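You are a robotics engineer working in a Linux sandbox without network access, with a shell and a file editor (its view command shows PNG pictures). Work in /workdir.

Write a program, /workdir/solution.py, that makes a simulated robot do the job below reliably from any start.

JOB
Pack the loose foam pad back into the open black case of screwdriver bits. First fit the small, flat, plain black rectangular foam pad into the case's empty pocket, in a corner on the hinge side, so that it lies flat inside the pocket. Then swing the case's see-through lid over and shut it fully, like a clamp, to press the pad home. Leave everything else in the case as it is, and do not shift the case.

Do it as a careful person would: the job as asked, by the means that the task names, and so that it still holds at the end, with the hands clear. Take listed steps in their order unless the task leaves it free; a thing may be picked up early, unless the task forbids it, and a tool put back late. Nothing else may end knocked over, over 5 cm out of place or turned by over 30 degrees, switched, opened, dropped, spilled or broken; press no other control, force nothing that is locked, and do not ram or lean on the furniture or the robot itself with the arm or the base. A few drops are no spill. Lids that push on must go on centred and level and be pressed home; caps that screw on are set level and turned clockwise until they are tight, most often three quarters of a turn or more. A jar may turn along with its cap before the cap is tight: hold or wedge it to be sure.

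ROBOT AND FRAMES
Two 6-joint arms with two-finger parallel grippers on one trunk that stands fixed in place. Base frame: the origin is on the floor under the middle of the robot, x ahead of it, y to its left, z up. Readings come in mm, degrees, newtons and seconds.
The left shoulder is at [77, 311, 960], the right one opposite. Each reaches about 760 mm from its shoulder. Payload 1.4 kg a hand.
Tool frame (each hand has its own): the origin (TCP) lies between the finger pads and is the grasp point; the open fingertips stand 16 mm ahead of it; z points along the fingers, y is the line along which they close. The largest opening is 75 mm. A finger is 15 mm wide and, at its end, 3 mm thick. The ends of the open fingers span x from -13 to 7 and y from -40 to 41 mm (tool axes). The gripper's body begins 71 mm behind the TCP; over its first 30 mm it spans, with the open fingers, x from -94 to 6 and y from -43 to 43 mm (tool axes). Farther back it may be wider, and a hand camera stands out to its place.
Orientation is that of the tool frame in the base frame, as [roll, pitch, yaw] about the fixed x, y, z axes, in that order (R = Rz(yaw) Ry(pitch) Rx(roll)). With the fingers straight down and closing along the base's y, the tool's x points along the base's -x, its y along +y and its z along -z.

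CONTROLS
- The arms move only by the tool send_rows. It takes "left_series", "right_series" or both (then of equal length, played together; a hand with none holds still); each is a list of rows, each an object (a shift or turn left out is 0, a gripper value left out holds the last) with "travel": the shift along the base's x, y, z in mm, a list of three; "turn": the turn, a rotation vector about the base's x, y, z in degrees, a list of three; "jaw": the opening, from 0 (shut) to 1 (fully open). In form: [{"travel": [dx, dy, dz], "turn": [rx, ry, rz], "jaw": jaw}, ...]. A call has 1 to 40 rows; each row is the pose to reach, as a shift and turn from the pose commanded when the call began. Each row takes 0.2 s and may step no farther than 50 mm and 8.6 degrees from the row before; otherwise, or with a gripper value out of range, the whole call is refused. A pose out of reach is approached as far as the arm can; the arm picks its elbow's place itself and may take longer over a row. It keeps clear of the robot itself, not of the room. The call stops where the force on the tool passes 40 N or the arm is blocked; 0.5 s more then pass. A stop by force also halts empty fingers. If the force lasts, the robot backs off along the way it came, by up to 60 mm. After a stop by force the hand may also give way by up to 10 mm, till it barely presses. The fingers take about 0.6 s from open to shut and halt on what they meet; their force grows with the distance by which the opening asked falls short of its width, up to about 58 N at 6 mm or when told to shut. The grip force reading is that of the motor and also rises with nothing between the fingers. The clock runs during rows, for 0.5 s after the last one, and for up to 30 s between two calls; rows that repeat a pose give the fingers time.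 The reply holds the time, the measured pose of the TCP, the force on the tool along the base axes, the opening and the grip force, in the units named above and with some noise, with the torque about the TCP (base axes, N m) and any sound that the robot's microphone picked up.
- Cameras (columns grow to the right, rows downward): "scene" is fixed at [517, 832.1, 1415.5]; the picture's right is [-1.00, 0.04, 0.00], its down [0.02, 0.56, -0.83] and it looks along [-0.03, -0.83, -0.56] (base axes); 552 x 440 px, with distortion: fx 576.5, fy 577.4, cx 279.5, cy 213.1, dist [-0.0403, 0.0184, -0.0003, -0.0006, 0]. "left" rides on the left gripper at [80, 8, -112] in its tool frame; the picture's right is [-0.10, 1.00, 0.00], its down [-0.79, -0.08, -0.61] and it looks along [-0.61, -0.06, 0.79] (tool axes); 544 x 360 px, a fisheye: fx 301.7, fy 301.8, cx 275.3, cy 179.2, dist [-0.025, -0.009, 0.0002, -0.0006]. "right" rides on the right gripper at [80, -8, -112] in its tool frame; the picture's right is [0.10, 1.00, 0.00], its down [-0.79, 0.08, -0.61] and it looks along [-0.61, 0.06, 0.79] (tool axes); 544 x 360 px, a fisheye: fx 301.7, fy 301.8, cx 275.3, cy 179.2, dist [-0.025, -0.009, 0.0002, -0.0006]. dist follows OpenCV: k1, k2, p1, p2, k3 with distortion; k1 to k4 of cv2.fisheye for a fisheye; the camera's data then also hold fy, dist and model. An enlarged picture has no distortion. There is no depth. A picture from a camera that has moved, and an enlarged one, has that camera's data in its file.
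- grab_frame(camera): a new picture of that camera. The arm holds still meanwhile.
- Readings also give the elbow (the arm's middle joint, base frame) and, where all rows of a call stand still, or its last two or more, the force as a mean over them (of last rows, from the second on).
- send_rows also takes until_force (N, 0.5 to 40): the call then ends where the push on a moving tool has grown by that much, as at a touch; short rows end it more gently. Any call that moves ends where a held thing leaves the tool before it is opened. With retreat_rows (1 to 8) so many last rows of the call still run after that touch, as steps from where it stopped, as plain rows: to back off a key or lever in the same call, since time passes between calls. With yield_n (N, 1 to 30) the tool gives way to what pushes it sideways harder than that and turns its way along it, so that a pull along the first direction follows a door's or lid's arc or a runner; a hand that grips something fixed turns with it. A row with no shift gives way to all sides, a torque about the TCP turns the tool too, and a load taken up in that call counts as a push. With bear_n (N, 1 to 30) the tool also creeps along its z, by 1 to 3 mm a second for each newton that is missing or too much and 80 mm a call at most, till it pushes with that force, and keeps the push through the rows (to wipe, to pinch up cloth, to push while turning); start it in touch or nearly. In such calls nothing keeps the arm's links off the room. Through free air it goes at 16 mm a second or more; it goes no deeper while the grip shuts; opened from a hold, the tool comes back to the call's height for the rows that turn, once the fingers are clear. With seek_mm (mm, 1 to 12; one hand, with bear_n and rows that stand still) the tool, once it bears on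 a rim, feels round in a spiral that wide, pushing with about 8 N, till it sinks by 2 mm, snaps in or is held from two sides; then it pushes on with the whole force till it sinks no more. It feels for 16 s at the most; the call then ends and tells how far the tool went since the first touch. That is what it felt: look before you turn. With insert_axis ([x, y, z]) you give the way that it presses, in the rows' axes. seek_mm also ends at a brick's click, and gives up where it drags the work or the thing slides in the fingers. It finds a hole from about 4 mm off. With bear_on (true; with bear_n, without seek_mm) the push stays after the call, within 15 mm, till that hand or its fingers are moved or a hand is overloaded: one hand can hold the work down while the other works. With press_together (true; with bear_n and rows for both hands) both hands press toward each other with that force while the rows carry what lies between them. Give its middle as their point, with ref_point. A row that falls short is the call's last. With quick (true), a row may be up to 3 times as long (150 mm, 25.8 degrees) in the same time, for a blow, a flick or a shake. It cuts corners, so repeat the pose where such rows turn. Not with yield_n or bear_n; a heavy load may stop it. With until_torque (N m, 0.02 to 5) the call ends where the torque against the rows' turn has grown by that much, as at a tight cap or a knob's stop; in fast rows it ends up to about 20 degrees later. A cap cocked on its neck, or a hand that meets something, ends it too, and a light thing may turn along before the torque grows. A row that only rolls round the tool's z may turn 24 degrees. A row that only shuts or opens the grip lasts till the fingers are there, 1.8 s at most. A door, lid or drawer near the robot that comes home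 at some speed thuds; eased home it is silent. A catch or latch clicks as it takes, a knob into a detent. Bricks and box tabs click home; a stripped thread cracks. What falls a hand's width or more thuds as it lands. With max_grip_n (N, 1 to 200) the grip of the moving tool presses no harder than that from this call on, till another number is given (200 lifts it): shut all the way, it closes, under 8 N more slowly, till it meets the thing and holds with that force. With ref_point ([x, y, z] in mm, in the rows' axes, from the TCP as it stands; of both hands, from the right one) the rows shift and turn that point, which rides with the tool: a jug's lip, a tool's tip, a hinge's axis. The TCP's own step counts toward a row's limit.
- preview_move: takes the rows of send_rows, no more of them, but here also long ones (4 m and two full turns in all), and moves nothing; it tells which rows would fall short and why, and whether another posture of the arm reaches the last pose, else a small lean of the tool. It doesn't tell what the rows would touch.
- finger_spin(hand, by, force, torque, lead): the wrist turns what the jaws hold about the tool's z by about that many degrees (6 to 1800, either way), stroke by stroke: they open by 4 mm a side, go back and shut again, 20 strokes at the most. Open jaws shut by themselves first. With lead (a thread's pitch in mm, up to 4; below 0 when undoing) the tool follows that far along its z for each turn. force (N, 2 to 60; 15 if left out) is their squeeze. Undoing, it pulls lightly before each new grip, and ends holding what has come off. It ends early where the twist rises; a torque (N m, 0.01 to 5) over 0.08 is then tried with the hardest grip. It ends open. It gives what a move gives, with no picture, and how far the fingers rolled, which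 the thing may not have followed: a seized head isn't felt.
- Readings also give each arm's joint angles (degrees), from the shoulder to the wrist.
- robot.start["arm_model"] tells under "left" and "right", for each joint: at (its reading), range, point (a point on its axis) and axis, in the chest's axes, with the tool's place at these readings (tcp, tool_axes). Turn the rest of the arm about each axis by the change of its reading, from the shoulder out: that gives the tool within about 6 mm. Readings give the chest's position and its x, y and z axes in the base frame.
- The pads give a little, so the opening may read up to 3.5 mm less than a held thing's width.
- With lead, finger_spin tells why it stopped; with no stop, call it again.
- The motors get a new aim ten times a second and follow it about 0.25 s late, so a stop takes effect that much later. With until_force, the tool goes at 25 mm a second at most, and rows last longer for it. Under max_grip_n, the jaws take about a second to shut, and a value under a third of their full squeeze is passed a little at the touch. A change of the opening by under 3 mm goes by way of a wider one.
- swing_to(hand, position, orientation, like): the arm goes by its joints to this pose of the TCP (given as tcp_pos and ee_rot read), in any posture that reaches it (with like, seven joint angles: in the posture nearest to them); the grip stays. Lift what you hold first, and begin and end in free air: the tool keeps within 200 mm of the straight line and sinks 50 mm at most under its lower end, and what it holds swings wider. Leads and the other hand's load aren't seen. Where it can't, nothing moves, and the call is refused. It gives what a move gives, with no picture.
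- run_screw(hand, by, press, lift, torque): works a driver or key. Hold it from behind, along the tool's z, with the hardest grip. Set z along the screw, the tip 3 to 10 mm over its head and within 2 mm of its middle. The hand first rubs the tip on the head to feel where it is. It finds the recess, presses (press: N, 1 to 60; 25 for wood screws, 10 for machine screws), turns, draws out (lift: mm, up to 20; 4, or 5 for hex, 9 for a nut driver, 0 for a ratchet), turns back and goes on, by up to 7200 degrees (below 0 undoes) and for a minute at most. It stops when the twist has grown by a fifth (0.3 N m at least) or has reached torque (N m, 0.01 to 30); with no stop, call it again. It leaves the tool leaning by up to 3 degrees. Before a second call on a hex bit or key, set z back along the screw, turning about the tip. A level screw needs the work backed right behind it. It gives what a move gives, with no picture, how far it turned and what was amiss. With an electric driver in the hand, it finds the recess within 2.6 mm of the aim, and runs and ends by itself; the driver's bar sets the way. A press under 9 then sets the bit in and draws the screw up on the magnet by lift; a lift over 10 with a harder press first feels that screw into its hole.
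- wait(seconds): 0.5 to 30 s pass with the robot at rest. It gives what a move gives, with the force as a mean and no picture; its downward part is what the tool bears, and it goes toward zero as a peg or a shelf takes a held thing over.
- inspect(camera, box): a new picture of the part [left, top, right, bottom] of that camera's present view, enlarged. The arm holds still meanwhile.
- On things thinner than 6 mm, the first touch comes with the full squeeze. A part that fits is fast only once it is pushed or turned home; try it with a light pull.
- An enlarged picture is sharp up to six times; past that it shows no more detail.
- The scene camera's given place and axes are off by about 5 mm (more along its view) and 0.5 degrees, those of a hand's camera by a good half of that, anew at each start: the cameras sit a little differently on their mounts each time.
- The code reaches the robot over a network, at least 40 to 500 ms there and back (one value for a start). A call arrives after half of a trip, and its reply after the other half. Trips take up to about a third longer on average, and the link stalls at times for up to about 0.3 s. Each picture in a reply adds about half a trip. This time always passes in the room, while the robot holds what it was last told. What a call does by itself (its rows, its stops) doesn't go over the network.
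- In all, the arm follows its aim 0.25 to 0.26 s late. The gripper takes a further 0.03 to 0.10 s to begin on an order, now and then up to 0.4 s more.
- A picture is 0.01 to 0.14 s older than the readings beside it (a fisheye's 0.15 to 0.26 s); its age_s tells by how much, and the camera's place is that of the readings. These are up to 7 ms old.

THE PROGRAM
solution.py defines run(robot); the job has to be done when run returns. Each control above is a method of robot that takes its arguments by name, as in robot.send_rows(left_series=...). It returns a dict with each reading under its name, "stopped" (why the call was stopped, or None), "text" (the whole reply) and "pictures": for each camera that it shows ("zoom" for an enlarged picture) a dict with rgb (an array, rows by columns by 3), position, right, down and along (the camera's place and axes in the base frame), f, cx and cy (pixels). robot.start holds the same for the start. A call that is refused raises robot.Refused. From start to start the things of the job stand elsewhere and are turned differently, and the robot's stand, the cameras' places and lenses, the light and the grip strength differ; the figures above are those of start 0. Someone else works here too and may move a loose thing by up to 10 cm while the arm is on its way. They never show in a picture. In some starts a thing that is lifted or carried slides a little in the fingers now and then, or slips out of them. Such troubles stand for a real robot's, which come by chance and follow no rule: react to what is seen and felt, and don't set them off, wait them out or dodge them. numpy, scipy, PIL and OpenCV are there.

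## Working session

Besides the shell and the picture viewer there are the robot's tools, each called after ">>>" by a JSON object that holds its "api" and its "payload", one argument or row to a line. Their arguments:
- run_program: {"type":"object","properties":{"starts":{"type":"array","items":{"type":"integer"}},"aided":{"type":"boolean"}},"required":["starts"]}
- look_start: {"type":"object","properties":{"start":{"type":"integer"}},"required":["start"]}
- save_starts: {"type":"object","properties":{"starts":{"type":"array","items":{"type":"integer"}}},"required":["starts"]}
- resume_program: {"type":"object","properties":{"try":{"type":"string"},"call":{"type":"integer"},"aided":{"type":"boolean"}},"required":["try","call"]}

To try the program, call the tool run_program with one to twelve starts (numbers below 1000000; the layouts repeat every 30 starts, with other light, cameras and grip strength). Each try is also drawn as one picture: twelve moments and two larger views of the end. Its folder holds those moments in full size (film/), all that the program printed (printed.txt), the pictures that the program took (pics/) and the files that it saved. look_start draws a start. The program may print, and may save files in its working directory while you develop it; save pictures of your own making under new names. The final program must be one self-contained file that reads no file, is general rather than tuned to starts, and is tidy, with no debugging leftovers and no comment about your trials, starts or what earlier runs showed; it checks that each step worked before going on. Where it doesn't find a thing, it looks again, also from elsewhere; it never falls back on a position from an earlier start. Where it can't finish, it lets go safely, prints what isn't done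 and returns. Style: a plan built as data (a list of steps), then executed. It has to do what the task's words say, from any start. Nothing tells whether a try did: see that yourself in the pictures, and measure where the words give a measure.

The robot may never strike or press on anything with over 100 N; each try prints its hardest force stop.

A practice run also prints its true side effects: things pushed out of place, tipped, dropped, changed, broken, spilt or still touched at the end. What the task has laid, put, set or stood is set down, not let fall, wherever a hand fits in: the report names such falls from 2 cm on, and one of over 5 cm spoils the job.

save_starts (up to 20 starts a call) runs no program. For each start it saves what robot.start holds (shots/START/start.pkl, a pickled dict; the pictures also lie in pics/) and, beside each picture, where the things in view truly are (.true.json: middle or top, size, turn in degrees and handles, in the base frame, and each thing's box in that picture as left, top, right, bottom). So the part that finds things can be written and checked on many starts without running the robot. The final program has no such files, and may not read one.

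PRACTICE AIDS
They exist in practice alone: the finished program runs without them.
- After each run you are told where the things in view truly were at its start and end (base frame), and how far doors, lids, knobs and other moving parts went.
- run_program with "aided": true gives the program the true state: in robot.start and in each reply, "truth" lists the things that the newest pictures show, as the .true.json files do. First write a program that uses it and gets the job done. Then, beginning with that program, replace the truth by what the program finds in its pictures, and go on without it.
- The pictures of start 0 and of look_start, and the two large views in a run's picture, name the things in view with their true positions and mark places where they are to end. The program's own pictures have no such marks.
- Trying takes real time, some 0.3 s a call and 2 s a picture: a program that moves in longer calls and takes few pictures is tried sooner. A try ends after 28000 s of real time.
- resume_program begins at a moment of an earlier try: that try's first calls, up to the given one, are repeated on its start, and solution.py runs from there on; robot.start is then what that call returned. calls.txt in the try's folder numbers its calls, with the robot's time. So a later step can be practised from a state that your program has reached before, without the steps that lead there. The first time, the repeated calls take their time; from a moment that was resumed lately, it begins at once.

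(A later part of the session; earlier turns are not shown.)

```bash
cd /workdir && ls && wc -l src/*.py && cat runs/042_start46/log.txt | tail -120
```

```text
__pycache__
a0.txt
a1.txt
bak
build.py
caseset.pkl
dev.py
devsol.py
drops.json
dropsol.py
ed.py
exp_grasp.py
final.py
fit1.pkl
fit1.py
fit2.pkl
fit2.py
kin.py
lib.py
locks
mkset.py
mkset.txt
mont.py
pics
runs
shift.py
shots
show.py
solution.py
src
start0
summ.py
t1.py
t10.py
t11.py
t12.py
t13.py
t14.py
t15.py
t16.py
t17.py
t18.py
t19.py
t2.py
t20.py
t21.py
t22.py
t23.py
t24.py
t25.py
t26.py
t27.py
t28.py
t29.py
t3.py
t30.py
t31.py
t32.py
t33.py
t34.py
t35.py
t36.py
t37.py
t38.py
t39.py
t4.py
t40.py
t41.py
t42.py
t43.py
t44.py
t45.py
t46.py
t47.py
t48.py
t5.py
t6.py
t7.py
t8.py
t9.py
unused.py
   91 src/a_head.py
   64 src/b_geom.py
  152 src/c_view.py
   81 src/d_models.py
   43 src/e_find.py
  199 src/g_arm.py
  142 src/h_look.py
  134 src/i_route.py
  511 src/j_job.py
 1417 total
    travel right 0.0 0.0 6
  spot pad pos [567.57 -67.34 721.46] rot [-0.18  2.14] hd -3.0 share 0.92
    == find room to grip the pad check_room
find room to grip the pad: neither hand can grip the pad where it lies
    == find room to grip the pad drag_pad_clear
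    travel right 0.0 0.0 7
    lead off [-0.02 -0.1  -0.04  0.02  0.    0.02] bias [ 0.11 -0.8   0.34  0.24  0.73  0.29] drag [0.2  0.79 0.33 0.25 0.21 0.33]
  fingers pos [532.72 -21.15 783.59] rot [171.73   0.01] hd 179.7 share 0.35
  spot case pos [586.99 -98.66 710.58] rot [0.78 1.53] hd -3.6 share 0.74
    case [593.74 -95.99 713.2 ] skew [-0.82 -1.5   3.65]
    lead off [-0.03 -0.06  0.05 -0.05 -0.1  -0.05] bias [ 0.11 -0.8   0.34  0.24  0.73  0.29] drag [0.2  0.79 0.33 0.25 0.21 0.33]
    == feel that the pad lies flat feel_pad
  track case pos [594.41 -94.16 712.07] rot [-0.01  2.62] hd -0.1 share 0.76
  >> true pad (array([-9. , 42. , -0.5]), 91.0, 0)
    lead off [ 0.07 -0.19  0.11  0.    0.08  0.04] bias [ 0.11 -0.8   0.39  0.2   0.67  0.33] drag [0.2  0.78 0.3  0.23 0.25 0.31]
  track case pos [595.78 -93.99 714.19] rot [ 0.06 -1.57] hd -0.2 share 0.78
  >> true pad (array([-9. , 42. , -0.5]), 91.0, 0)
    seat tips at [-7.9  -4.48  8.97]
  track case pos [594.98 -92.6  713.89] rot [ 0.09 -0.29] hd 0.3 share 0.82
  >> true pad (array([-9. , 42. , -0.5]), 91.0, 0)
    seat tips at [-6.77  0.17  6.85]
feel that the pad lies flat: the pad is not in the pocket
    == feel that the pad lies flat clear_pocket
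    == find the case find_case
    travel right 0.0 0.0 15
  spot case pos [583.67 -89.39 723.71] rot [0.9  0.14] hd 0.1 share 0.81
    label 1.0 27.063292
    == find the pad find_pad
  spot pad pos [ 663.25 -191.27  727.29] rot [-0.  0.] hd 72.8 share 0.16
  spot pad pos [574.41 -72.44 722.93] rot [0.21 0.4 ] hd 0.2 share 0.66
  spot pad pos [ 336.62 -270.63  725.86] rot [0.12 0.  ] hd 90.5 share 0.30
  spot pad pos [ 663.16 -191.39  727.11] rot [-0.01 -0.01] hd 72.9 share 0.17
  spot pad pos [574.44 -72.51 723.01] rot [0.22 0.4 ] hd 0.1 share 0.69
  spot pad pos [ 336.56 -270.57  725.78] rot [ 0.12 -0.01] hd 90.5 share 0.30
    travel right 0.0 0.0 8
  spot pad pos [560.6  413.4  727.67] rot [ 0.24 -1.17] hd 55.2 share 0.32
  spot pad pos [298.28 167.81 725.66] rot [-3.22 -1.12] hd 76.4 share 0.52
  spot pad pos [344.17 221.54 726.53] rot [2.87 0.92] hd 85.7 share 0.56
    travel right 0.0 0.0 6
  spot pad pos [567.93 -67.15 721.27] rot [-0.24  2.06] hd -3.0 share 0.92
    == find room to grip the pad check_room
find room to grip the pad: neither hand can grip the pad where it lies
    == find room to grip the pad drag_pad_clear
    travel right 0.0 0.0 7
    lead off [ 0.02 -0.08 -0.16  0.13  0.02  0.06] bias [ 0.06 -0.65  0.01  0.37  0.68  0.28] drag [0.23 0.86 0.37 0.22 0.16 0.34]
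  fingers pos [527.8  -16.99 784.09] rot [171.7    0.04] hd -180.0 share 0.38
  spot case pos [586.65 -98.12 710.6 ] rot [0.76 1.43] hd -3.5 share 0.74
    case [593.36 -95.24 713.23] skew [-0.8  -1.4   3.57]
    lead off [ 0.08  0.11 -0.47  0.38  0.04  0.07] bias [ 0.06 -0.65  0.01  0.37  0.68  0.28] drag [0.23 0.86 0.37 0.22 0.16 0.34]
    == feel that the pad lies flat feel_pad
  track case pos [594.29 -94.25 711.57] rot [-0.03  2.67] hd -0.2 share 0.77
  >> true pad (array([-9. , 42. , -0.5]), 91.0, 0)
    lead off [ 0.03  0.02 -0.23  0.2  -0.03  0.1 ] bias [ 0.08 -0.69  0.08  0.36  0.68  0.35] drag [0.22 0.84 0.33 0.21 0.16 0.3 ]
  track case pos [595.73 -93.41 714.2 ] rot [ 0.1  -1.65] hd -0.0 share 0.78
  >> true pad (array([-9. , 42. , -0.5]), 91.0, 0)
    seat tips at [-8.01 -4.45  8.67]
  track case pos [594.67 -92.5  713.8 ] rot [ 0.1  -0.11] hd 0.3 share 0.83
  >> true pad (array([-9. , 42. , -0.5]), 91.0, 0)
    seat tips at [-4.11  2.27  9.42]
feel that the pad lies flat: the pad is not in the pocket
    == feel that the pad lies flat clear_pocket
    == find the case find_case
    travel right 0.0 0.0 15
  spot case pos [583.77 -89.5  723.93] rot [0.9  0.02] hd 0.1 share 0.81
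    label 1.0 26.836386
    == find the pad find_pad
  spot pad pos [ 663.37 -191.22  727.97] rot [-0.01  0.  ] hd 72.0 share 0.16
  spot pad pos [574.41 -72.44 722.94] rot [0.21 0.39] hd 0.1 share 0.66
  spot pad pos [ 336.56 -270.61  725.79] rot [ 0.12 -0.01] hd 90.5 share 0.30
  spot pad pos [ 663.47 -192.19  728.34] rot [-0.01 -0.02] hd 72.9 share 0.16
  spot pad pos [574.41 -72.44 722.93] rot [0.21 0.4 ] hd 0.2 share 0.66
  spot pad pos [ 336.38 -268.54  725.57] rot [ 0.09 -0.  ] hd 90.5 share 0.31
    travel right 0.0 0.0 8
  spot pad pos [563.77 417.24 726.16] rot [-3.84 -6.05] hd 59.5 share 0.51
  spot pad pos [308.58 171.79 724.71] rot [-0.02  0.62] hd 116.8 share 0.07
    travel right 0.0 0.0 6
  spot pad pos [567.85 -67.23 721.49] rot [-0.17  2.12] hd -2.9 share 0.92
    == find room to grip the pad check_room
find room to grip the pad: neither hand can grip the pad where it lies
    == find room to grip the pad drag_pad_clear
    travel right 0.0 0.0 7
    lead off [-0.03 -0.03  0.01  0.08 -0.11 -0.09] bias [ 0.1  -0.74  0.18  0.38  0.68  0.29] drag [0.23 0.86 0.38 0.25 0.2  0.23]
  fingers pos [530.57 -22.26 781.76] rot [-171.47    0.09] hd -179.7 share 0.39
  spot case pos [587.21 -98.87 710.17] rot [0.79 1.75] hd -3.7 share 0.74
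    case [594.28 -95.92 713.1 ] skew [-0.85 -1.72  3.77]
    lead off [-0.03 -0.03  0.08 -0.06 -0.01 -0.03] bias [ 0.1  -0.74  0.18  0.38  0.68  0.29] drag [0.23 0.86 0.38 0.25 0.2  0.23]
    == feel that the pad lies flat feel_pad
  track case pos [594.58 -94.2  712.27] rot [0.   2.36] hd -0.1 share 0.76
  >> true pad (array([-9. , 42. , -0.5]), 91.0, 0)
    lead off [ 0.03 -0.07 -0.3   0.38  0.01  0.02] bias [ 0.1  -0.8   0.25  0.3   0.61  0.27] drag [0.23 0.81 0.33 0.21 0.24 0.24]
  track case pos [595.58 -93.15 714.2 ] rot [-0.01 -1.64] hd -0.0 share 0.77
  >> true pad (array([-9. , 42. , -0.5]), 91.0, 0)
    seat tips at [-9.86 -6.1   8.09]
  track case pos [594.92 -92.02 714.08] rot [ 0.14 -0.24] hd 0.3 share 0.85
  >> true pad (array([-9. , 42. , -0.5]), 91.0, 0)
    seat tips at [-7.63  1.35  5.33]
feel that the pad lies flat: the pad is not in the pocket
    == feel that the pad lies flat clear_pocket
    == find the case find_case
    travel right 0.0 0.0 15
  spot case pos [583.55 -89.17 723.47] rot [0.99 0.07] hd 0.0 share 0.80
    label 1.0 26.977749
    == find the pad find_pad
  spot pad pos [ 663.39 -191.24  728.04] rot [-0.02  0.  ] hd 72.0 share 0.17
  spot pad pos [574.58 -72.75 723.31] rot [0.15 0.4 ] hd 0.2 share 0.66
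  spot pad pos [ 336.6  -270.62  725.84] rot [0.12 0.  ] hd 90.5 share 0.30
  spot pad pos [ 663.17 -191.13  727.16] rot [ 0.01 -0.01] hd 72.5 share 0.17
  spot pad pos [574.61 -72.79 723.37] rot [0.15 0.41] hd 0.2 share 0.67
  spot pad pos [ 336.61 -270.63  725.84] rot [ 0.12 -0.  ] hd 90.5 share 0.30
    travel right 0.0 0.0 8
  spot pad pos [560.87 414.66 727.09] rot [-0.04 -1.22] hd 55.2 share 0.33
  spot pad pos [344.63 222.49 726.66] rot [0.35 0.55] hd 81.8 share 0.52
  spot pad pos [297.8  169.34 725.62] rot [-3.34 -1.14] hd 76.3 share 0.52
    travel right 0.0 0.0 6
  spot pad pos [567.4  -66.95 722.07] rot [-0.24  2.13] hd -3.0 share 0.93
    == find room to grip the pad check_room
find room to grip the pad: neither hand can grip the pad where it lies
    == take the hands away withdraw
    travel right 0.0 0.0 12
Not done: find room to grip the pad; reach for the pad; grip the pad; bring the pad to the case; lower the pad into the pocket; let go of the pad; feel that the pad lies flat; look at the case afresh; swing the lid over; shut the lid fully
```

```bash
cd /workdir && cat src/j_job.py
```

```text
# ---------------------------------------------------------------- what is known

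class Job:
    """The arms, and where the things were last seen."""

    def __init__(self, robot):
        self.robot = robot
        self.arms = [Arm(robot, side) for side in ("right", "left")]
        self.arm = None                 # the arm that is out of its rest
        self.case = self.pad = None     # the pad's pose is where it last lay
        self.held = None                # the pad in the tool's frame, while it is gripped
        self.lean, self.least_lean, self.direct = 0, 0, False
        self.askew = False              # whether the pad was felt standing askew in the pocket

    def room(self, arm):
        """The clearance of the hand, and of what it holds, as a function of its pose."""
        body = hand_points(arm.gap)
        if arm is self.arm and self.held is not None:
            body = np.vstack([body, self.held(pad_corners())])
        return lambda pose: np.inf if self.case is None else clearance(pose, body, self.case)

    def go(self, target, stride=35.0):
        travel(self.arm, target, self.room(self.arm), stride)

    def rise(self, height):
        self.arm.move(self.arm.pose.shifted(height * UP), stride=10)

    def use(self, arm):
        """Puts this arm to work and sends the other to its rest."""
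        for other in self.arms:
            if other is not arm and np.linalg.norm(other.pose.pos - other.rest.pos) > 30:
                other.skew = np.eye(3)
                travel(other, other.rest, self.room(other))
        self.arm = arm

    def sights(self):
        """Ever new looks over the table: the scene camera's, then those of each hand."""
        yield Sight(self.robot, "scene")
        self.use(None)
        yield Sight(self.robot, "scene")
        for arm in self.arms:
            self.use(arm)
            for place, lean in LOOKOUTS:
                self.go(Pose(np.multiply(place, [1, arm.outward, 1]), pointing(0, lean)))
                yield HandSight(arm)

    def search(self, spot, name):
        for sight in self.sights():
            pose = spot(sight)
            if pose is not None:
                return pose
        raise Unfinished(f"no camera shows the {name}")

    def carrying(self, x, y, z):
        """The tool's pose that brings the held pad's underside to this place of the case."""
        return pad_at(self.case, x, y, z) @ self.held.inverse()

    def tips_at(self, x, y, z):
        """The tool's pose that brings the fingertips to this place of the case."""
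        return fingertips_at(self.case, [x, y, z], self.lean)

    def pad_in_case(self, tool):
        """The held pad's underside in the case's frame, for this pose of the tool."""
        return self.case.inverse() @ tool @ self.held @ Pose(-PAD_HALF[2] * UP)

    @property
    def tip_height(self):
        return (self.case.inverse() @ self.arm.pose)(TIP_CORNER)[2]

    @property
    def overhang(self):
        """How far the held pad reaches below the fingertips."""
        return self.held.inverse()(TIP_CORNER)[2] + PAD_HALF[2]

    @property
    def gripping(self):
        return self.held is not None and abs(self.arm.gap - 2 * PAD_HALF[1]) < 4


def look_at_pad(job, pad):
    """The pad within a hand's width of this pose: seen as the hand will grip it, else more steeply."""
    for lean in (job.lean, job.lean / 2):
        view = grip_pose(pad, lean, *PAD_VIEW)
        if clearance(view, hand_points(APPROACH_GAP), job.case) > 10:
            job.go(view)
            measure_mount(job.arm)
            seen = spot_pad(HandSight(job.arm), around(pad, 130), job.case)
            if FORCE_SECOND and lean == job.lean: seen = None  # dev
            if seen is not None:
                return job.arm.level(seen)
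    raise Unfinished("the hand camera does not show the pad")


def track_pad(sight, pad):
    """The pad near where it is expected, against the bare table."""
    view = sight.enlarge(pad(pad_corners()), 8)
    pad, share = fit_pose([view], pad_outline, pad, [4, 4, 4, 3, 3, 3], [6, 4, 3, 2, 1.5, 1, 0.6, 0.5])
    note("track pad", [view], pad_outline, pad, share)
    require(share > 0.7, "the pad is not where it should be")
    return pad


def measure_grip(job):
    """Measures how the pad sits in the fingers; gives the picture with the pad masked out."""
    require(job.gripping, "the fingers do not hold the pad")
    sight = HandSight(job.arm)
    pad = track_pad(sight, sight.tool @ job.held)
    job.held = sight.tool.inverse() @ pad
    sight.covers.append(pad(pad_corners()))
    error = grip_pose(Pose(), job.lean) @ job.held
    trace("grip along %.1f height %.1f cant %.1f gap %.1f force %.1f" % (error.pos[0], job.overhang, error.slant, job.arm.gap, job.arm.read("finger_force")))
    require(abs(error.pos[0]) < 6 and error.slant < 6, "the pad sits askew in the fingers")
    return sight


def measure_case(job, sight):
    """Finds the case in a hand camera's picture, near where it is thought to be."""
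    case = match_case(sight, job.case, 26)
    require(case is not None, "the hand camera does not show the case")
    job.case = job.arm.level(case, job.case.heading)
    trace("case", job.case.pos, "skew", turn_vector(job.arm.skew))


def track_case(job, least_share=CLEAR_SHARE):
    """Measures the case anew from over the pocket, and how far a held pad has slid down."""
    for reach in (4, 7, 11):
        sight = HandSight(job.arm)
        shown = job.case(grid(CASE_X, [-25, CASE_Y[1]], [0, RIM_Z]))
        if job.held is not None:
            require(job.gripping, "the pad has slipped out")
            shown = np.vstack([shown, (sight.tool @ job.held)(pad_corners())])
        views = [sight.wide, sight.enlarge(shown, 3)]
        if job.held is not None:
            if job.pad_in_case(sight.tool).pos[2] > POCKET_MOUTH[2]:
                job.held = job.held @ Pose(pad_slide(views[1], sight.tool @ job.held) * UP)
            for view in views:
                view.hide((sight.tool @ job.held)(pad_corners()), 1.5)
        case, share = fit_pose(views, case_details, job.case, [reach - 1] * 3 + [2, 2, 2],
                               [*np.geomspace(reach, 0.7, 6), 0.7], CASE_MIDDLE)
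        note("track case", views, case_details, case, share)
        if share > least_share:
            job.case = job.arm.level(case, job.case.heading)
            compare(job)
            return
    raise Unfinished("the hand camera has lost the case")


def pad_slide(view, pad):
    """How far the held pad has moved up or down, by its far edge against the lid."""
    edges = pad_outline(pad.inverse()(view.camera.pos))
    edges = edges[(edges[:, 0] > 0) & (np.abs(edges[:, 1]) < 11)]
    slide = edge_offset(view, edges, pad, 5) / edges[:, 8].mean()
    trace("slide %.2f" % slide)
    return slide if abs(slide) > 0.8 else 0.0


def lid_gap(job):
    """How far the lid's front edge stands over the rim, or NaN if the lid is not down."""
    view = HandSight(job.arm).enlarge(job.case(grid(CASE_X[:1], CASE_Y, [0, RIM_Z])), 15)
    case, share = fit_pose([view], case_front, job.case, [12, 12, 4, 2, 2, 4], [14, 10, 6, 4, 2, 1],
                           (CASE_X[0], HINGE[1], 0))
    note("front", [view], case_front, case, share)
    require(share > 0.6, "the hand camera does not show the case's front")
    edge = line_edge([CASE_X[0], HINGE[1] - 38, RIM_Z], [CASE_X[0], HINGE[1] + 38, RIM_Z], UP, 0.7, 0.3)
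    ray = unit(case(edge[:, :3]).mean(0) - view.camera.pos)
    gap = edge_offset(view, edge, case, 7) / np.hypot(*ray[:2])
    note("lid gap %.1f" % gap, [view], lambda eye: edge, case, share)
    job.case = job.arm.level(case, job.case.heading)
    return gap


def lay_down(job, place):
    """Sets the held pad down on the table."""
    job.go(grip_pose(place, job.lean, up=15), stride=12)
    job.arm.move(grip_pose(place, job.lean, up=job.overhang - TIP_HEIGHT - 1), stride=4)
    job.pad = place


def let_go(job):
    """Frees the hand without dropping anything, and lifts it clear."""
    if job.gripping:
        lay_down(job, job.pad)
        job.arm.set_gap(APPROACH_GAP)
    elif job.held is not None:
        job.arm.set_gap(RELEASE_GAP)
    job.held = None
    if job.arm is not None and job.arm.pose.pos[2] < TABLE_Z + 70:
        job.rise(TABLE_Z + 80 - job.arm.pose.pos[2])


# ---------------------------------------------------------------- steps

def check_cameras(job):
    for arm in job.arms:
        measure_mount(arm)


def find_case(job):
    if job.arm is not None:
        withdraw(job)
    job.case = on_table(job.search(lambda sight: spot_case(sight, WORK_AREA), "case"), 0)


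def find_pad(job):
    job.pad = on_table(job.search(lambda sight: spot_pad(sight, WORK_AREA, job.case), "pad"), PAD_HALF[2])


def reach_for_pad(job):
    """Takes the hand that suits best to the pad, and follows if the pad has been moved."""
    for _ in range(4):
        arm, job.lean, pad, job.direct = choose_grip(job.arms, job.pad, job.case, job.least_lean)
        trace("grip", arm.side, job.lean, job.direct)
        job.use(arm)
        arm.set_gap(APPROACH_GAP)
        seen = look_at_pad(job, pad)
        job.pad = seen if seen.rot[:, 0] @ pad.rot[:, 0] > 0 else seen @ Pose(rot=turn(z=180))
        change = pad.offset_to(job.pad)
        if np.linalg.norm(change[:2]) < 30 and abs(change[5]) < 12:
            return
    raise Unfinished("the pad keeps moving")


def check_room(job):
    choose_grip(job.arms, job.pad, job.case, job.least_lean)


def grip_pad(job):
    """Grips the pad by its upper half, so that the lower half can enter the pocket."""
    arm, higher = job.arm, 0.0

    def aim():
        return grip_pose(job.pad, job.lean, up=higher)

    def miss(tool):
        return np.abs(tool.offset_to(aim()) / [2.5, 2, 0.8, 1.5, 1.5, 2]).max()

    arm.move(aim().shifted(18 * UP), stride=12)
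    measure_mount(arm)
    for tolerance in (1.3, 1.8, 2.3):
        arm.set_gap(APPROACH_GAP)
        for _ in range(4):
            job.pad = arm.level(track_pad(HandSight(arm), job.pad))
            if miss(arm.pose) < 1.2:
                break
            arm.settle(aim(), miss)
        job.case.pos[2] = job.pad.pos[2] - PAD_HALF[2]
        job.held = arm.pose.inverse() @ job.pad
        arm.set_gap(0)
        measure_grip(job)
        if abs(job.overhang - TIP_HEIGHT) < tolerance:
            return
        higher = np.clip(higher + 0.7 * (TIP_HEIGHT - job.overhang), -2, 2.5)
    raise Unfinished("the fingers do not take the pad at the right height")


def bring_pad(job):
    """Carries the pad low over the table to beside the case, and measures both from there."""
    require(job.gripping, "the pad has slipped out")
    job.rise(max(0, CARRY_HEIGHT - job.pad_in_case(job.arm.pose).pos[2]))
    require(job.gripping, "the pad has slipped out")
    if job.direct:
        job.go(job.carrying(*BESIDE_CASE), stride=12)
        measure_case(job, measure_grip(job))
        if not can_insert(job.arm, job.lean, job.case, ELBOW_LEAST):
            job.least_lean = min(job.lean + 1, INSERT_LEANS[-1])
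        elif 2.4 < job.overhang < 8.5:
            return
    lay_down(job, pad_at(job.case, *RELAY_PLACE))
    raise Unfinished("the pad needs another grip")


def lower_pad(job):
    """Lines the pad up over the pocket and lowers it till the fingertips are just over the rim."""
    arm = job.arm

    def height(tool):
        return job.pad_in_case(tool).pos[2] - POCKET_MOUTH[2]

    def miss(tool):
        pad = job.pad_in_case(tool)
        landing = pad.pos + height(tool) * job.case.rot.T @ arm.sinking()[0]
        return max(np.abs(landing - POCKET_MOUTH).max() / 0.8,
                   abs(height(tool) - LINE_UP_HEIGHT) / 2.5, abs(pad.heading) / 1.2)

    for place in ((-3, 62, CARRY_HEIGHT), (0, 0, CARRY_HEIGHT)):
        require(arm.move(job.carrying(*place), stride=8), "the hand was stopped on its way")
        track_case(job)
    for _ in range(4):
        for _ in range(6):
            arm.settle(job.carrying(*POCKET_MOUTH).shifted(-LINE_UP_HEIGHT * arm.sinking()[0]), miss)
            track_case(job)
            trace("miss %.2f" % miss(arm.pose))
            if miss(arm.pose) < 1.3:
                break
        for _ in range(2):
            arm.sink(height(arm.pose) + job.overhang - 0.5)
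            track_case(job)
            trace("overhang %.1f sunk %.1f" % (job.overhang, -height(arm.pose)))
            if height(arm.pose) < -1.8:
                return
        arm.sink(-LINE_UP_HEIGHT - 2)
    raise Unfinished("the pad does not enter the pocket")


def release_pad(job):
    job.arm.set_gap(RELEASE_GAP)
    job.held = None
    job.arm.sink(-12)


def feel_height(job, spot):
    """How far down the shut fingertips get at this spot of the pocket."""
    arm = job.arm
    arm.move(job.tips_at(*spot, CARRY_HEIGHT), job.tips_at(*spot, SEATED_Z + 4), stride=4)
    if job.tip_height < RIM_Z:
        arm.sink(job.tip_height - (SEATED_Z - 5.5))
    track_case(job, COVERED_SHARE)
    height = job.tip_height
    trace("seat tips at", (job.case.inverse() @ arm.pose)(TIP_CORNER))
    arm.sink(-6)
    arm.move(job.tips_at(*spot, CARRY_HEIGHT), stride=6)
    return height


def feel_pad(job):
    """Touches the pad at two spots: its top must be down at both."""
    job.askew = False
    job.arm.move(job.tips_at(-3, 0, HOVER_HEIGHT), stride=8)
    track_case(job, COVERED_SHARE)
    job.arm.set_gap(0)
    heights = np.array([feel_height(job, spot) for spot in FEEL_SPOTS]) - SEATED_Z
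    job.arm.move(job.tips_at(-3, 0, HOVER_HEIGHT), stride=8)
    require(heights.max() > -SEATED_WITHIN, "the pad is not in the pocket")
    job.askew = np.abs(heights).max() > SEATED_WITHIN
    require(not job.askew, "the pad lies askew in the pocket")


def swing_lid(job):
    """Draws the lid over its hinge and lets it down on the near finger."""
    arm, lean = choose_lid_hand(job.arms, job.case)
    trace("lid", arm.side, lean)
    job.use(arm)
    job.go(lid_entry(job.case, lean)[0].shifted(job.case.rot @ LID_VIEW))
    arm.set_gap(MAX_GAP)
    measure_mount(arm)
    measure_case(job, HandSight(arm))
    lean = choose_lid_hand([arm], job.case)[1]
    trace("lid", arm.side, lean)
    sweep, gaps = lid_sweep(job.case, lean)
    require(arm.move(*lid_entry(job.case, lean), stride=10), "the hand was stopped at the lid")
    peek(job, "behind")
    arm.clicked = False
    require(arm.move(sweep[0], stride=4) and arm.follow(sweep, gaps), "the lid does not swing")
    peek(job, "swept")
    arm.move(sweep[-1].shifted(job.case.rot @ [-50, 0, 0]), stride=3)
    job.rise(30)


def shut_lid(job):
    """Unless the latch has clicked, presses the lid's front edge home, harder each time."""
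    arm, job.lean = job.arm, PRESS_LEAN
    forces = list(PRESS_FORCES)
    if FORCE_PRESS.pop(): arm.clicked = False  # dev
    while not arm.clicked:
        job.go(job.tips_at(*PRESS_SPOT, SHUT_Z + 40), stride=12)
        arm.set_gap(0)
        gap = lid_gap(job)
        require(not np.isnan(gap), "the lid has not come down")
        if gap < SHUT_GAP and len(forces) < len(PRESS_FORCES):
            return
        require(forces, "the lid does not shut fully")
        arm.move(job.tips_at(*PRESS_SPOT, SHUT_Z + 3 + max(gap, 0)), stride=8)
        arm.press(forces.pop(0))
        peek(job, "pressed")


def withdraw(job):
    let_go(job)
    job.use(None)


# ---------------------------------------------------------------- remedies for a fallen pad

def approach_case(job):
    """Brings a hand to beside the case, measures the case from there and shuts the fingers."""
    arm, job.lean = choose_raking_hand(job.arms, job.case)
    job.use(arm)
    job.go(job.tips_at(*BESIDE_CASE[:2], HOVER_HEIGHT))
    arm.set_gap(APPROACH_GAP)
    measure_mount(arm)
    measure_case(job, HandSight(arm))
    arm.set_gap(0)


def rake(job, x, y, height):
    """Draws the shut fingertips at this height from this spot away from the case."""
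    arm = job.arm
    job.go(job.tips_at(x, y, HOVER_HEIGHT), stride=12)
    arm.move(job.tips_at(x, y, height + 12), stride=8)
    track_case(job)
    down = job.tips_at(x, y, height)
    arm.settle(down, lambda tool: abs(tool.pos[2] - down.pos[2]), tries=3)
    trace("rake from", (job.case.inverse() @ arm.pose)(TIP_CORNER))
    arm.move(job.tips_at(x, RAKE_END, height), stride=4)
    peek(job, "raked")
    compare(job)
    arm.move(job.tips_at(x, RAKE_END - 5, HOVER_HEIGHT), stride=8)


def drag_pad_clear(job):
    """Pushes a pad that lies too near the case away; with no gap to reach into, drags its top."""
    x, y, _ = job.case.inverse()(job.pad.pos)
    approach_case(job)
    starts = [start for start in np.arange(y - 30, y + 5)
              if job.room(job.arm)(job.tips_at(x, start, DRAG_Z)) > 2]
    if starts and y < RAKE_END + 15:
        rake(job, x, starts[0], DRAG_Z)


def pinch(job, place, gap):
    """Shuts the fingers just over the pocket's rim and lifts them; tells whether they hold the pad."""
    arm, (x, y, z) = job.arm, place
    job.go(job.tips_at(x, y, HOVER_HEIGHT), stride=12)
    arm.set_gap(gap)
    for height in (SHUT_Z, z):
        track_case(job, COVERED_SHARE)
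        aim = job.tips_at(x, y, height)
        arm.settle(aim, lambda tool: np.abs(tool.pos - aim.pos).max(), tries=3)
    trace("pinch at", (job.case.inverse() @ arm.pose)(TIP_CORNER))
    arm.set_gap(0)
    trace("pinch gap", arm.gap)
    arm.move(job.tips_at(x, y, PINCHED_HEIGHT), stride=6)
    return arm.gap > PAD_HALF[2]


def lift_pad_out(job):
    """Lifts a pad that stands over the pocket's rim onto the table, and tips it over if it is on edge."""
    arm, (x, y) = job.arm, PINCHED_PLACE
    if any(pinch(job, *way) for way in PINCHES):
        z = RIM_Z if arm.gap < PAD_HALF[1] + PAD_HALF[2] else TIP_HEIGHT
        arm.move(job.tips_at(x, y, PINCHED_HEIGHT), job.tips_at(x, y, z), stride=8)
        arm.set_gap(RELEASE_GAP)
        arm.move(job.tips_at(x, y, RIM_Z), job.tips_at(x, y + TIP_OVER, RIM_Z), stride=5)
        peek(job, "pinched")
        compare(job)
        raise Unfinished("the pad had fallen on the case and is back on the table")


def clear_rim(job):
    """Tips a pad that leans on the pocket's outer wall over, or lifts one off the pocket."""
    approach_case(job)
    if shows_leaning_pad(HandSight(job.arm).wide, job.case):
        rake(job, -3, 0, RAKE_Z)
    else:
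        lift_pad_out(job)


def clear_pocket(job):
    if job.askew:
        lift_pad_out(job)


# ---------------------------------------------------------------- plan

Step = namedtuple("Step", "aim action resume_at remedy", defaults=[None])

PLAN = [
    Step("check the hand cameras", check_cameras, "check the hand cameras"),
    Step("find the case", find_case, "find the case"),
    Step("find the pad", find_pad, "feel that the pad lies flat", remedy=clear_rim),
    Step("find room to grip the pad", check_room, "feel that the pad lies flat", remedy=drag_pad_clear),
    Step("reach for the pad", reach_for_pad, "find the case"),
    Step("grip the pad", grip_pad, "find the case"),
    Step("bring the pad to the case", bring_pad, "find the case"),
    Step("lower the pad into the pocket", lower_pad, "bring the pad to the case"),
    Step("let go of the pad", release_pad, "let go of the pad"),
    Step("feel that the pad lies flat", feel_pad, "find the case", remedy=clear_pocket),
    Step("look at the case afresh", find_case, "look at the case afresh"),
    Step("swing the lid over", swing_lid, "look at the case afresh"),
    Step("shut the lid fully", shut_lid, "look at the case afresh"),
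    Step("take the hands away", withdraw, "take the hands away"),
]


def attempt(job, aim, action):
    trace("==", aim, action.__name__)
    try:
        action(job)
    except (Unfinished, job.robot.Refused) as trouble:
        print(f"{aim}: {trouble}")
        return False
    return True


def run(robot):
    """Works through the plan; a failed step gets its remedy, and work resumes where it says."""
    job = Job(robot)
    aims = [step.aim for step in PLAN]
    index = setbacks = 0
    while index < len(PLAN):
        step = PLAN[index]
        if attempt(job, step.aim, step.action):
            index += 1
        elif setbacks < MAX_SETBACKS:
            setbacks += 1
            mended = step.remedy is None or attempt(job, step.aim, step.remedy)
            index = aims.index(step.resume_at if mended else "find the case")
        else:
            attempt(job, aims[-1], withdraw)
            print("Not done:", "; ".join(aims[index:-1] or aims[-1:]))
            return
```

```bash
cd /workdir && ls runs/042_start46 runs/042_start46/film | head -60; head -120 runs/042_start46/log.txt; cat show.py
```

```text
runs/042_start46:
calls.txt
film
film.png
log.txt
n000_0.jpg
n001_0.jpg
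n002_0.jpg
n003_0.jpg
n004_0.jpg
n005_0.jpg
n006_0.jpg
n007_0.jpg
n008_0.jpg
n009_0.jpg
n010_0.jpg
n011_0.jpg
n012_0.jpg
n013_0.jpg
n014_0.jpg
n015_0.jpg
n016_0.jpg
n017_0.jpg
n018_0.jpg
n019_0.jpg
n020_0.jpg
n021_0.jpg
n022_0.jpg
n023_0.jpg
n024_0.jpg
n025_0.jpg
n026_0.jpg
n027_0.jpg
n027_1.jpg
n028_0.jpg
n028_1.jpg
n029_0.jpg
n029_1.jpg
n030_0.jpg
n031_0.jpg
n032_0.jpg
n032_1.jpg
n033_0.jpg
n034_0.jpg
n035_0.jpg
n036_0.jpg
n037_0.jpg
n038_0.jpg
n039_0.jpg
n040_0.jpg
n041_0.jpg
n042_0.jpg
n043_0.jpg
n044_0.jpg
n045_0.jpg
n046_0.jpg
n046_1.jpg
n047_0.jpg
n047_1.jpg
n048_0.jpg
drop at [0, 11, 0]
    == check the hand cameras check_cameras
  fingers pos [ 275.1  -192.69 1021.88] rot [-179.97   -0.  ] hd 179.9 share 1.00
  fingers pos [312.27 108.98 944.73] rot [-179.23   -0.01] hd 179.9 share 0.99
    == find the case find_case
  spot case pos [583.35 -88.87 723.03] rot [1.06 0.17] hd -0.0 share 0.86
    label 1.0 30.51177
    == find the pad find_pad
  spot pad pos [548.28  39.03 729.93] rot [-0.14 -0.65] hd 163.2 share 1.00
    == find room to grip the pad check_room
    == reach for the pad reach_for_pad
    grip left 20 False
    travel right 0.0 0.0 8
    lead off [-0.01 -0.01  0.02 -0.   -0.   -0.01] bias [0. 0. 0. 0. 0. 0.] drag [0.18 0.75 0.25 0.32 0.32 0.25]
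    travel left 0.0 0.0 9
  fingers pos [513.85  49.   797.97] rot [-177.23    0.01] hd 163.2 share 0.85
  spot pad pos [559.38  33.82 729.67] rot [1.44 2.42] hd 166.9 share 1.00
    == grip the pad grip_pad
  fingers pos [553.46  36.01 763.72] rot [-177.32    0.  ] hd 166.9 share 0.89
    lead off [ 0.06  0.05  0.07 -0.22  0.01 -0.05] bias [-0.04  0.02 -0.02 -0.01 -0.01 -0.02] drag [0.21 0.76 0.26 0.31 0.31 0.22]
  track pad pos [556.24  32.22 728.8 ] rot [-0.23 -0.39] hd -13.2 share 1.00
    settle [ 2.64 -0.47  3.53 -0.18 -0.37  0.23]
    settle [-0.36 -2.47  0.93 -0.23 -0.04 -0.4 ]
    settle [ 0.94 -0.07  0.93 -0.21 -0.05  0.  ]
    settle [-2.26 -0.27 -2.47  0.07  0.4  -0.12]
    settle [ 2.74  0.73  3.03 -0.   -0.41  0.09]
    settle [-0.66 -1.37  0.23 -0.03 -0.09 -0.03]
  track pad pos [556.28  32.12 729.55] rot [ 0.14 -0.03] hd -13.1 share 1.00
    settle [ 0.45  0.4   0.01  0.11 -0.16  0.17]
  track pad pos [555.57  30.29 729.25] rot [-0.12 -0.09] hd -13.3 share 1.00
    lead off [-0.09 -0.14  0.05  0.16 -0.12  0.01] bias [-0.01 -0.06 -0.11 -0.02 -0.02  0.03] drag [0.09 0.77 0.14 0.22 0.33 0.22]
  track pad pos [556.04  31.25 729.13] rot [-0.41  0.07] hd -13.3 share 1.00
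    grip along -2.1 height 7.9 cant 0.0 gap 30.3 force 14.3
    lead off [ 0.02 -0.25  0.11  0.15  0.01  0.01] bias [-0.01 -0.06 -0.11 -0.02 -0.02  0.03] drag [0.09 0.77 0.14 0.22 0.33 0.22]
  track pad pos [556.02  30.96 728.85] rot [-0.17  0.06] hd -13.3 share 1.00
    settle [0.35 0.45 1.71 0.07 0.13 0.08]
    settle [ 0.85 -0.65  1.51 -0.12 -0.23 -0.07]
    settle [-0.95  0.25 -0.59  0.15  0.12  0.02]
  track pad pos [556.15  31.04 729.58] rot [0.16 0.05] hd -13.3 share 1.00
    lead off [-0.06 -0.04 -0.04  0.08  0.02  0.04] bias [-0.02 -0.09 -0.19  0.04 -0.02  0.03] drag [0.09 0.76 0.13 0.16 0.33 0.22]
  track pad pos [555.22  30.97 729.55] rot [ 0.13 -0.09] hd -12.1 share 0.92
    grip along -3.1 height 3.4 cant 0.0 gap 30.2 force 7.9
    == bring the pad to the case bring_pad
    travel left 0.0 0.0 6
bring the pad to the case: the pad needs another grip
    == find the case find_case
    travel left 0.0 0.0 3
    lead off [-0.07 -0.01 -0.36  0.3  -0.11 -0.07] bias [-0.01  0.13 -0.48  0.13 -0.02  0.06] drag [0.1  0.8  0.19 0.2  0.33 0.2 ]
    travel left 0.0 0.0 16
  spot case pos [583.45 -89.02 723.23] rot [1.02 0.12] hd 0.0 share 0.86
    label 1.0 28.15355
    == find the pad find_pad
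  spot pad pos [514.28  10.34 730.13] rot [-0.18 -0.49] hd 177.9 share 0.84
    == find room to grip the pad check_room
    == reach for the pad reach_for_pad
    grip right 35 True
    lead off [ 0.06  0.13 -0.32 -0.03  0.03  0.06] bias [ 0.07 -0.04 -0.03 -0.02 -0.07  0.07] drag [0.14 0.73 0.27 0.33 0.28 0.21]
    travel right 0.0 0.0 15
  fingers pos [472.38  11.23 797.19] rot [171.58   0.11] hd 178.0 share 0.61
  spot pad pos [521.82   3.77 717.43] rot [ 0.64 -0.24] hd -5.9 share 0.99
    == grip the pad grip_pad
  fingers pos [512.66   3.93 753.39] rot [-171.52    0.11] hd 174.0 share 0.84
    lead off [ 0.11 -0.02 -0.12  0.14  0.    0.01] bias [ 0.07  0.06 -0.14 -0.03 -0.04  0.04] drag [0.17 0.79 0.33 0.34 0.3  0.18]
  track pad pos [525.3    4.72 719.37] rot [0.18 1.94] hd -5.9 share 1.00
    settle [ 0.81 -0.45  1.73  0.11 -0.32  0.18]
    settle [-0.39 -1.25  1.03 -0.19  0.02  0.15]
    settle [ 0.31 -0.25  1.43 -0.12 -0.09  0.21]
    settle [ 1.01 -0.75  1.33  0.16 -0.03 -0.32]
    settle [-0.89 -1.35 -1.87 -0.09  0.11  0.  ]
    settle [-0.49 -0.55 -0.17 -0.09  0.11 -0.1 ]
  track pad pos [527.27   3.94 719.91] rot [0.02 0.41] hd -6.0 share 1.00
    lead off [ 0.22 -0.    0.14 -0.18  0.12  0.09] bias [ 0.02 -0.17  0.09 -0.15 -0.04 -0.11] drag [0.2  0.84 0.28 0.23 0.3  0.25]
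  track pad pos [527.11   5.52 721.26] rot [-0.28  0.27] hd -6.0 share 1.00
    grip along 0.8 height 2.7 cant 1.0 gap 30.4 force 6.8
    lead off [ 0.07  0.   -0.01  0.03  0.03  0.07] bias [ 0.02 -0.17  0.09 -0.15 -0.04 -0.11] drag [0.2  0.84 0.28 0.23 0.3  0.25]
  track pad pos [526.65   6.03 720.39] rot [0.02 0.06] hd -5.8 share 1.00
    settle [ 0.45  0.06  0.98 -0.05  0.07 -0.09]
    settle [ 0.95 -0.14  0.78  0.03  0.06 -0.13]
  track pad pos [526.66   5.01 720.01] rot [-0.05 -0.4 ] hd -5.9 share 1.00
    lead off [ 0.06  0.03 -0.4   0.39  0.03  0.06] bias [ 0.01 -0.12 -0.06  0.   -0.04 -0.08] drag [0.21 0.86 0.37 0.32 0.29 0.27]
  track pad pos [526.91   6.38 721.18] rot [-0.89  0.62] hd -5.3 share 1.00
    grip along 1.1 height 6.2 cant 1.2 gap 30.2 force 13.1
    == bring the pad to the case bring_pad
    travel right 0.0 0.0 4
  track pad pos [532.91 -19.43 753.38] rot [-0.09  0.03] hd 0.2 share 1.00
    grip along 1.1 height 6.2 cant 1.3 gap 30.2 force 12.9
  spot case pos [ 590.02 -100.57  713.68] rot [-0.01 -0.55] hd -3.3 share 0.73
    case [594.07 -96.64 713.  ] skew [-0.91 -1.16  3.34]
    == lower the pad into the pocket dropping
    slide -0.08
  track case pos [594.03 -95.01 715.18] rot [ 1.41 -1.  ] hd -0.3 share 0.64
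    slide -0.11
  track case pos [594.09 -94.88 715.14] rot [ 1.64 -0.95] hd -0.2 share 0.65
    slide -0.04
  track case pos [593.63 -94.72 715.4 ] rot [ 1.43 -0.95] hd -0.2 share 0.65
lower the pad into the pocket: the hand camera has lost the case
    == bring the pad to the case bring_pad
    travel right 0.0 0.0 6
  track pad pos [543.61 -27.23 750.51] rot [0.04 0.28] hd 0.4 share 1.00
    grip along 1.2 height 6.2 cant 1.2 gap 30.2 force 12.7
  spot case pos [594.25 -93.79 713.  ] rot [1.21 0.82] hd -0.2 share 0.75
    case [595.34 -94.69 715.25] skew [-2.15 -1.95  3.6 ]
    == lower the pad into the pocket dropping
    slide -0.21
  track case pos [595.35 -96.35 714.63] rot [0.38 1.57] hd -0.8 share 0.77
  >> rel [-5.76 62.93 34.89] [-0.48 -1.64  0.87] true (array([-5. , 62. , 35.5]), 90.0, 1)
  !! send_rows stopped in row 5 (right hand): the held thing left the tool; the commanded pose is now the measured one [] t 131.0 [([586.5, -61.4, 775.6], 19.2)] {'name': 'foam pad', 'centre': [583.0, -48.0, 724.0], 'size': [31.0, 39.0, 9.0], 'yaw': 91.0, 'tilt': 0, 'foot_top_z': [720.0, 729.0]}
lower the pad into the pocket: the hand was stopped on its way
    == bring the pad to the case bring_pad
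bring the pad to the case: the pad has slipped out
    == find the case find_case
    lead off [ 0.16  0.08 -0.28  0.18 -0.01  0.13] bias [ 0.06  0.04 -0.33  0.19  0.08  0.13] drag [0.21 0.91 0.38 0.4  0.31 0.22]
    travel right 0.0 0.0 15
    resync [-1.46  1.72  2.67 -0.4  -0.4  -0.01]
  spot case pos [583.74 -89.42 723.85] rot [ 0.93 -0.  ] hd 0.1 share 0.81
    label 1.0 27.500347
    == find the pad find_pad
  spot pad pos [ 663.23 -190.43  727.24] rot [ 0.01 -0.  ] hd 71.6 share 0.16
  spot pad pos [574.43 -72.46 722.95] rot [0.22 0.41] hd 0.2 share 0.66
  spot pad pos [ 336.6  -270.65  725.83] rot [0.11 0.01] hd 90.5 share 0.30
import sys,glob,cv2,pickle
from mont import mont
ims=[]
size=int(sys.argv[1])
for spec in sys.argv[2:]:
    run,start,tags=spec.split(':')
    d='runs/%03d_start%s'%(int(run),start)
    N=[n[0] for n in pickle.load(open(d+'/notes.pkl','rb'))]
    for t in tags.split(','):
        if t[0].isdigit():
            x,_,y=t.partition('-');sel=range(int(x),int(y or x)+1)
        else: sel=[i for i,n in enumerate(N) if n.startswith(t)]
        for i in sel: ims+=[cv2.imread(f) for f in sorted(glob.glob(d+'/n%03d_*.jpg'%i))[-1:]]
mont(ims,min(len(ims),max(1,1640//size)),'pics/a.png',size)
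```

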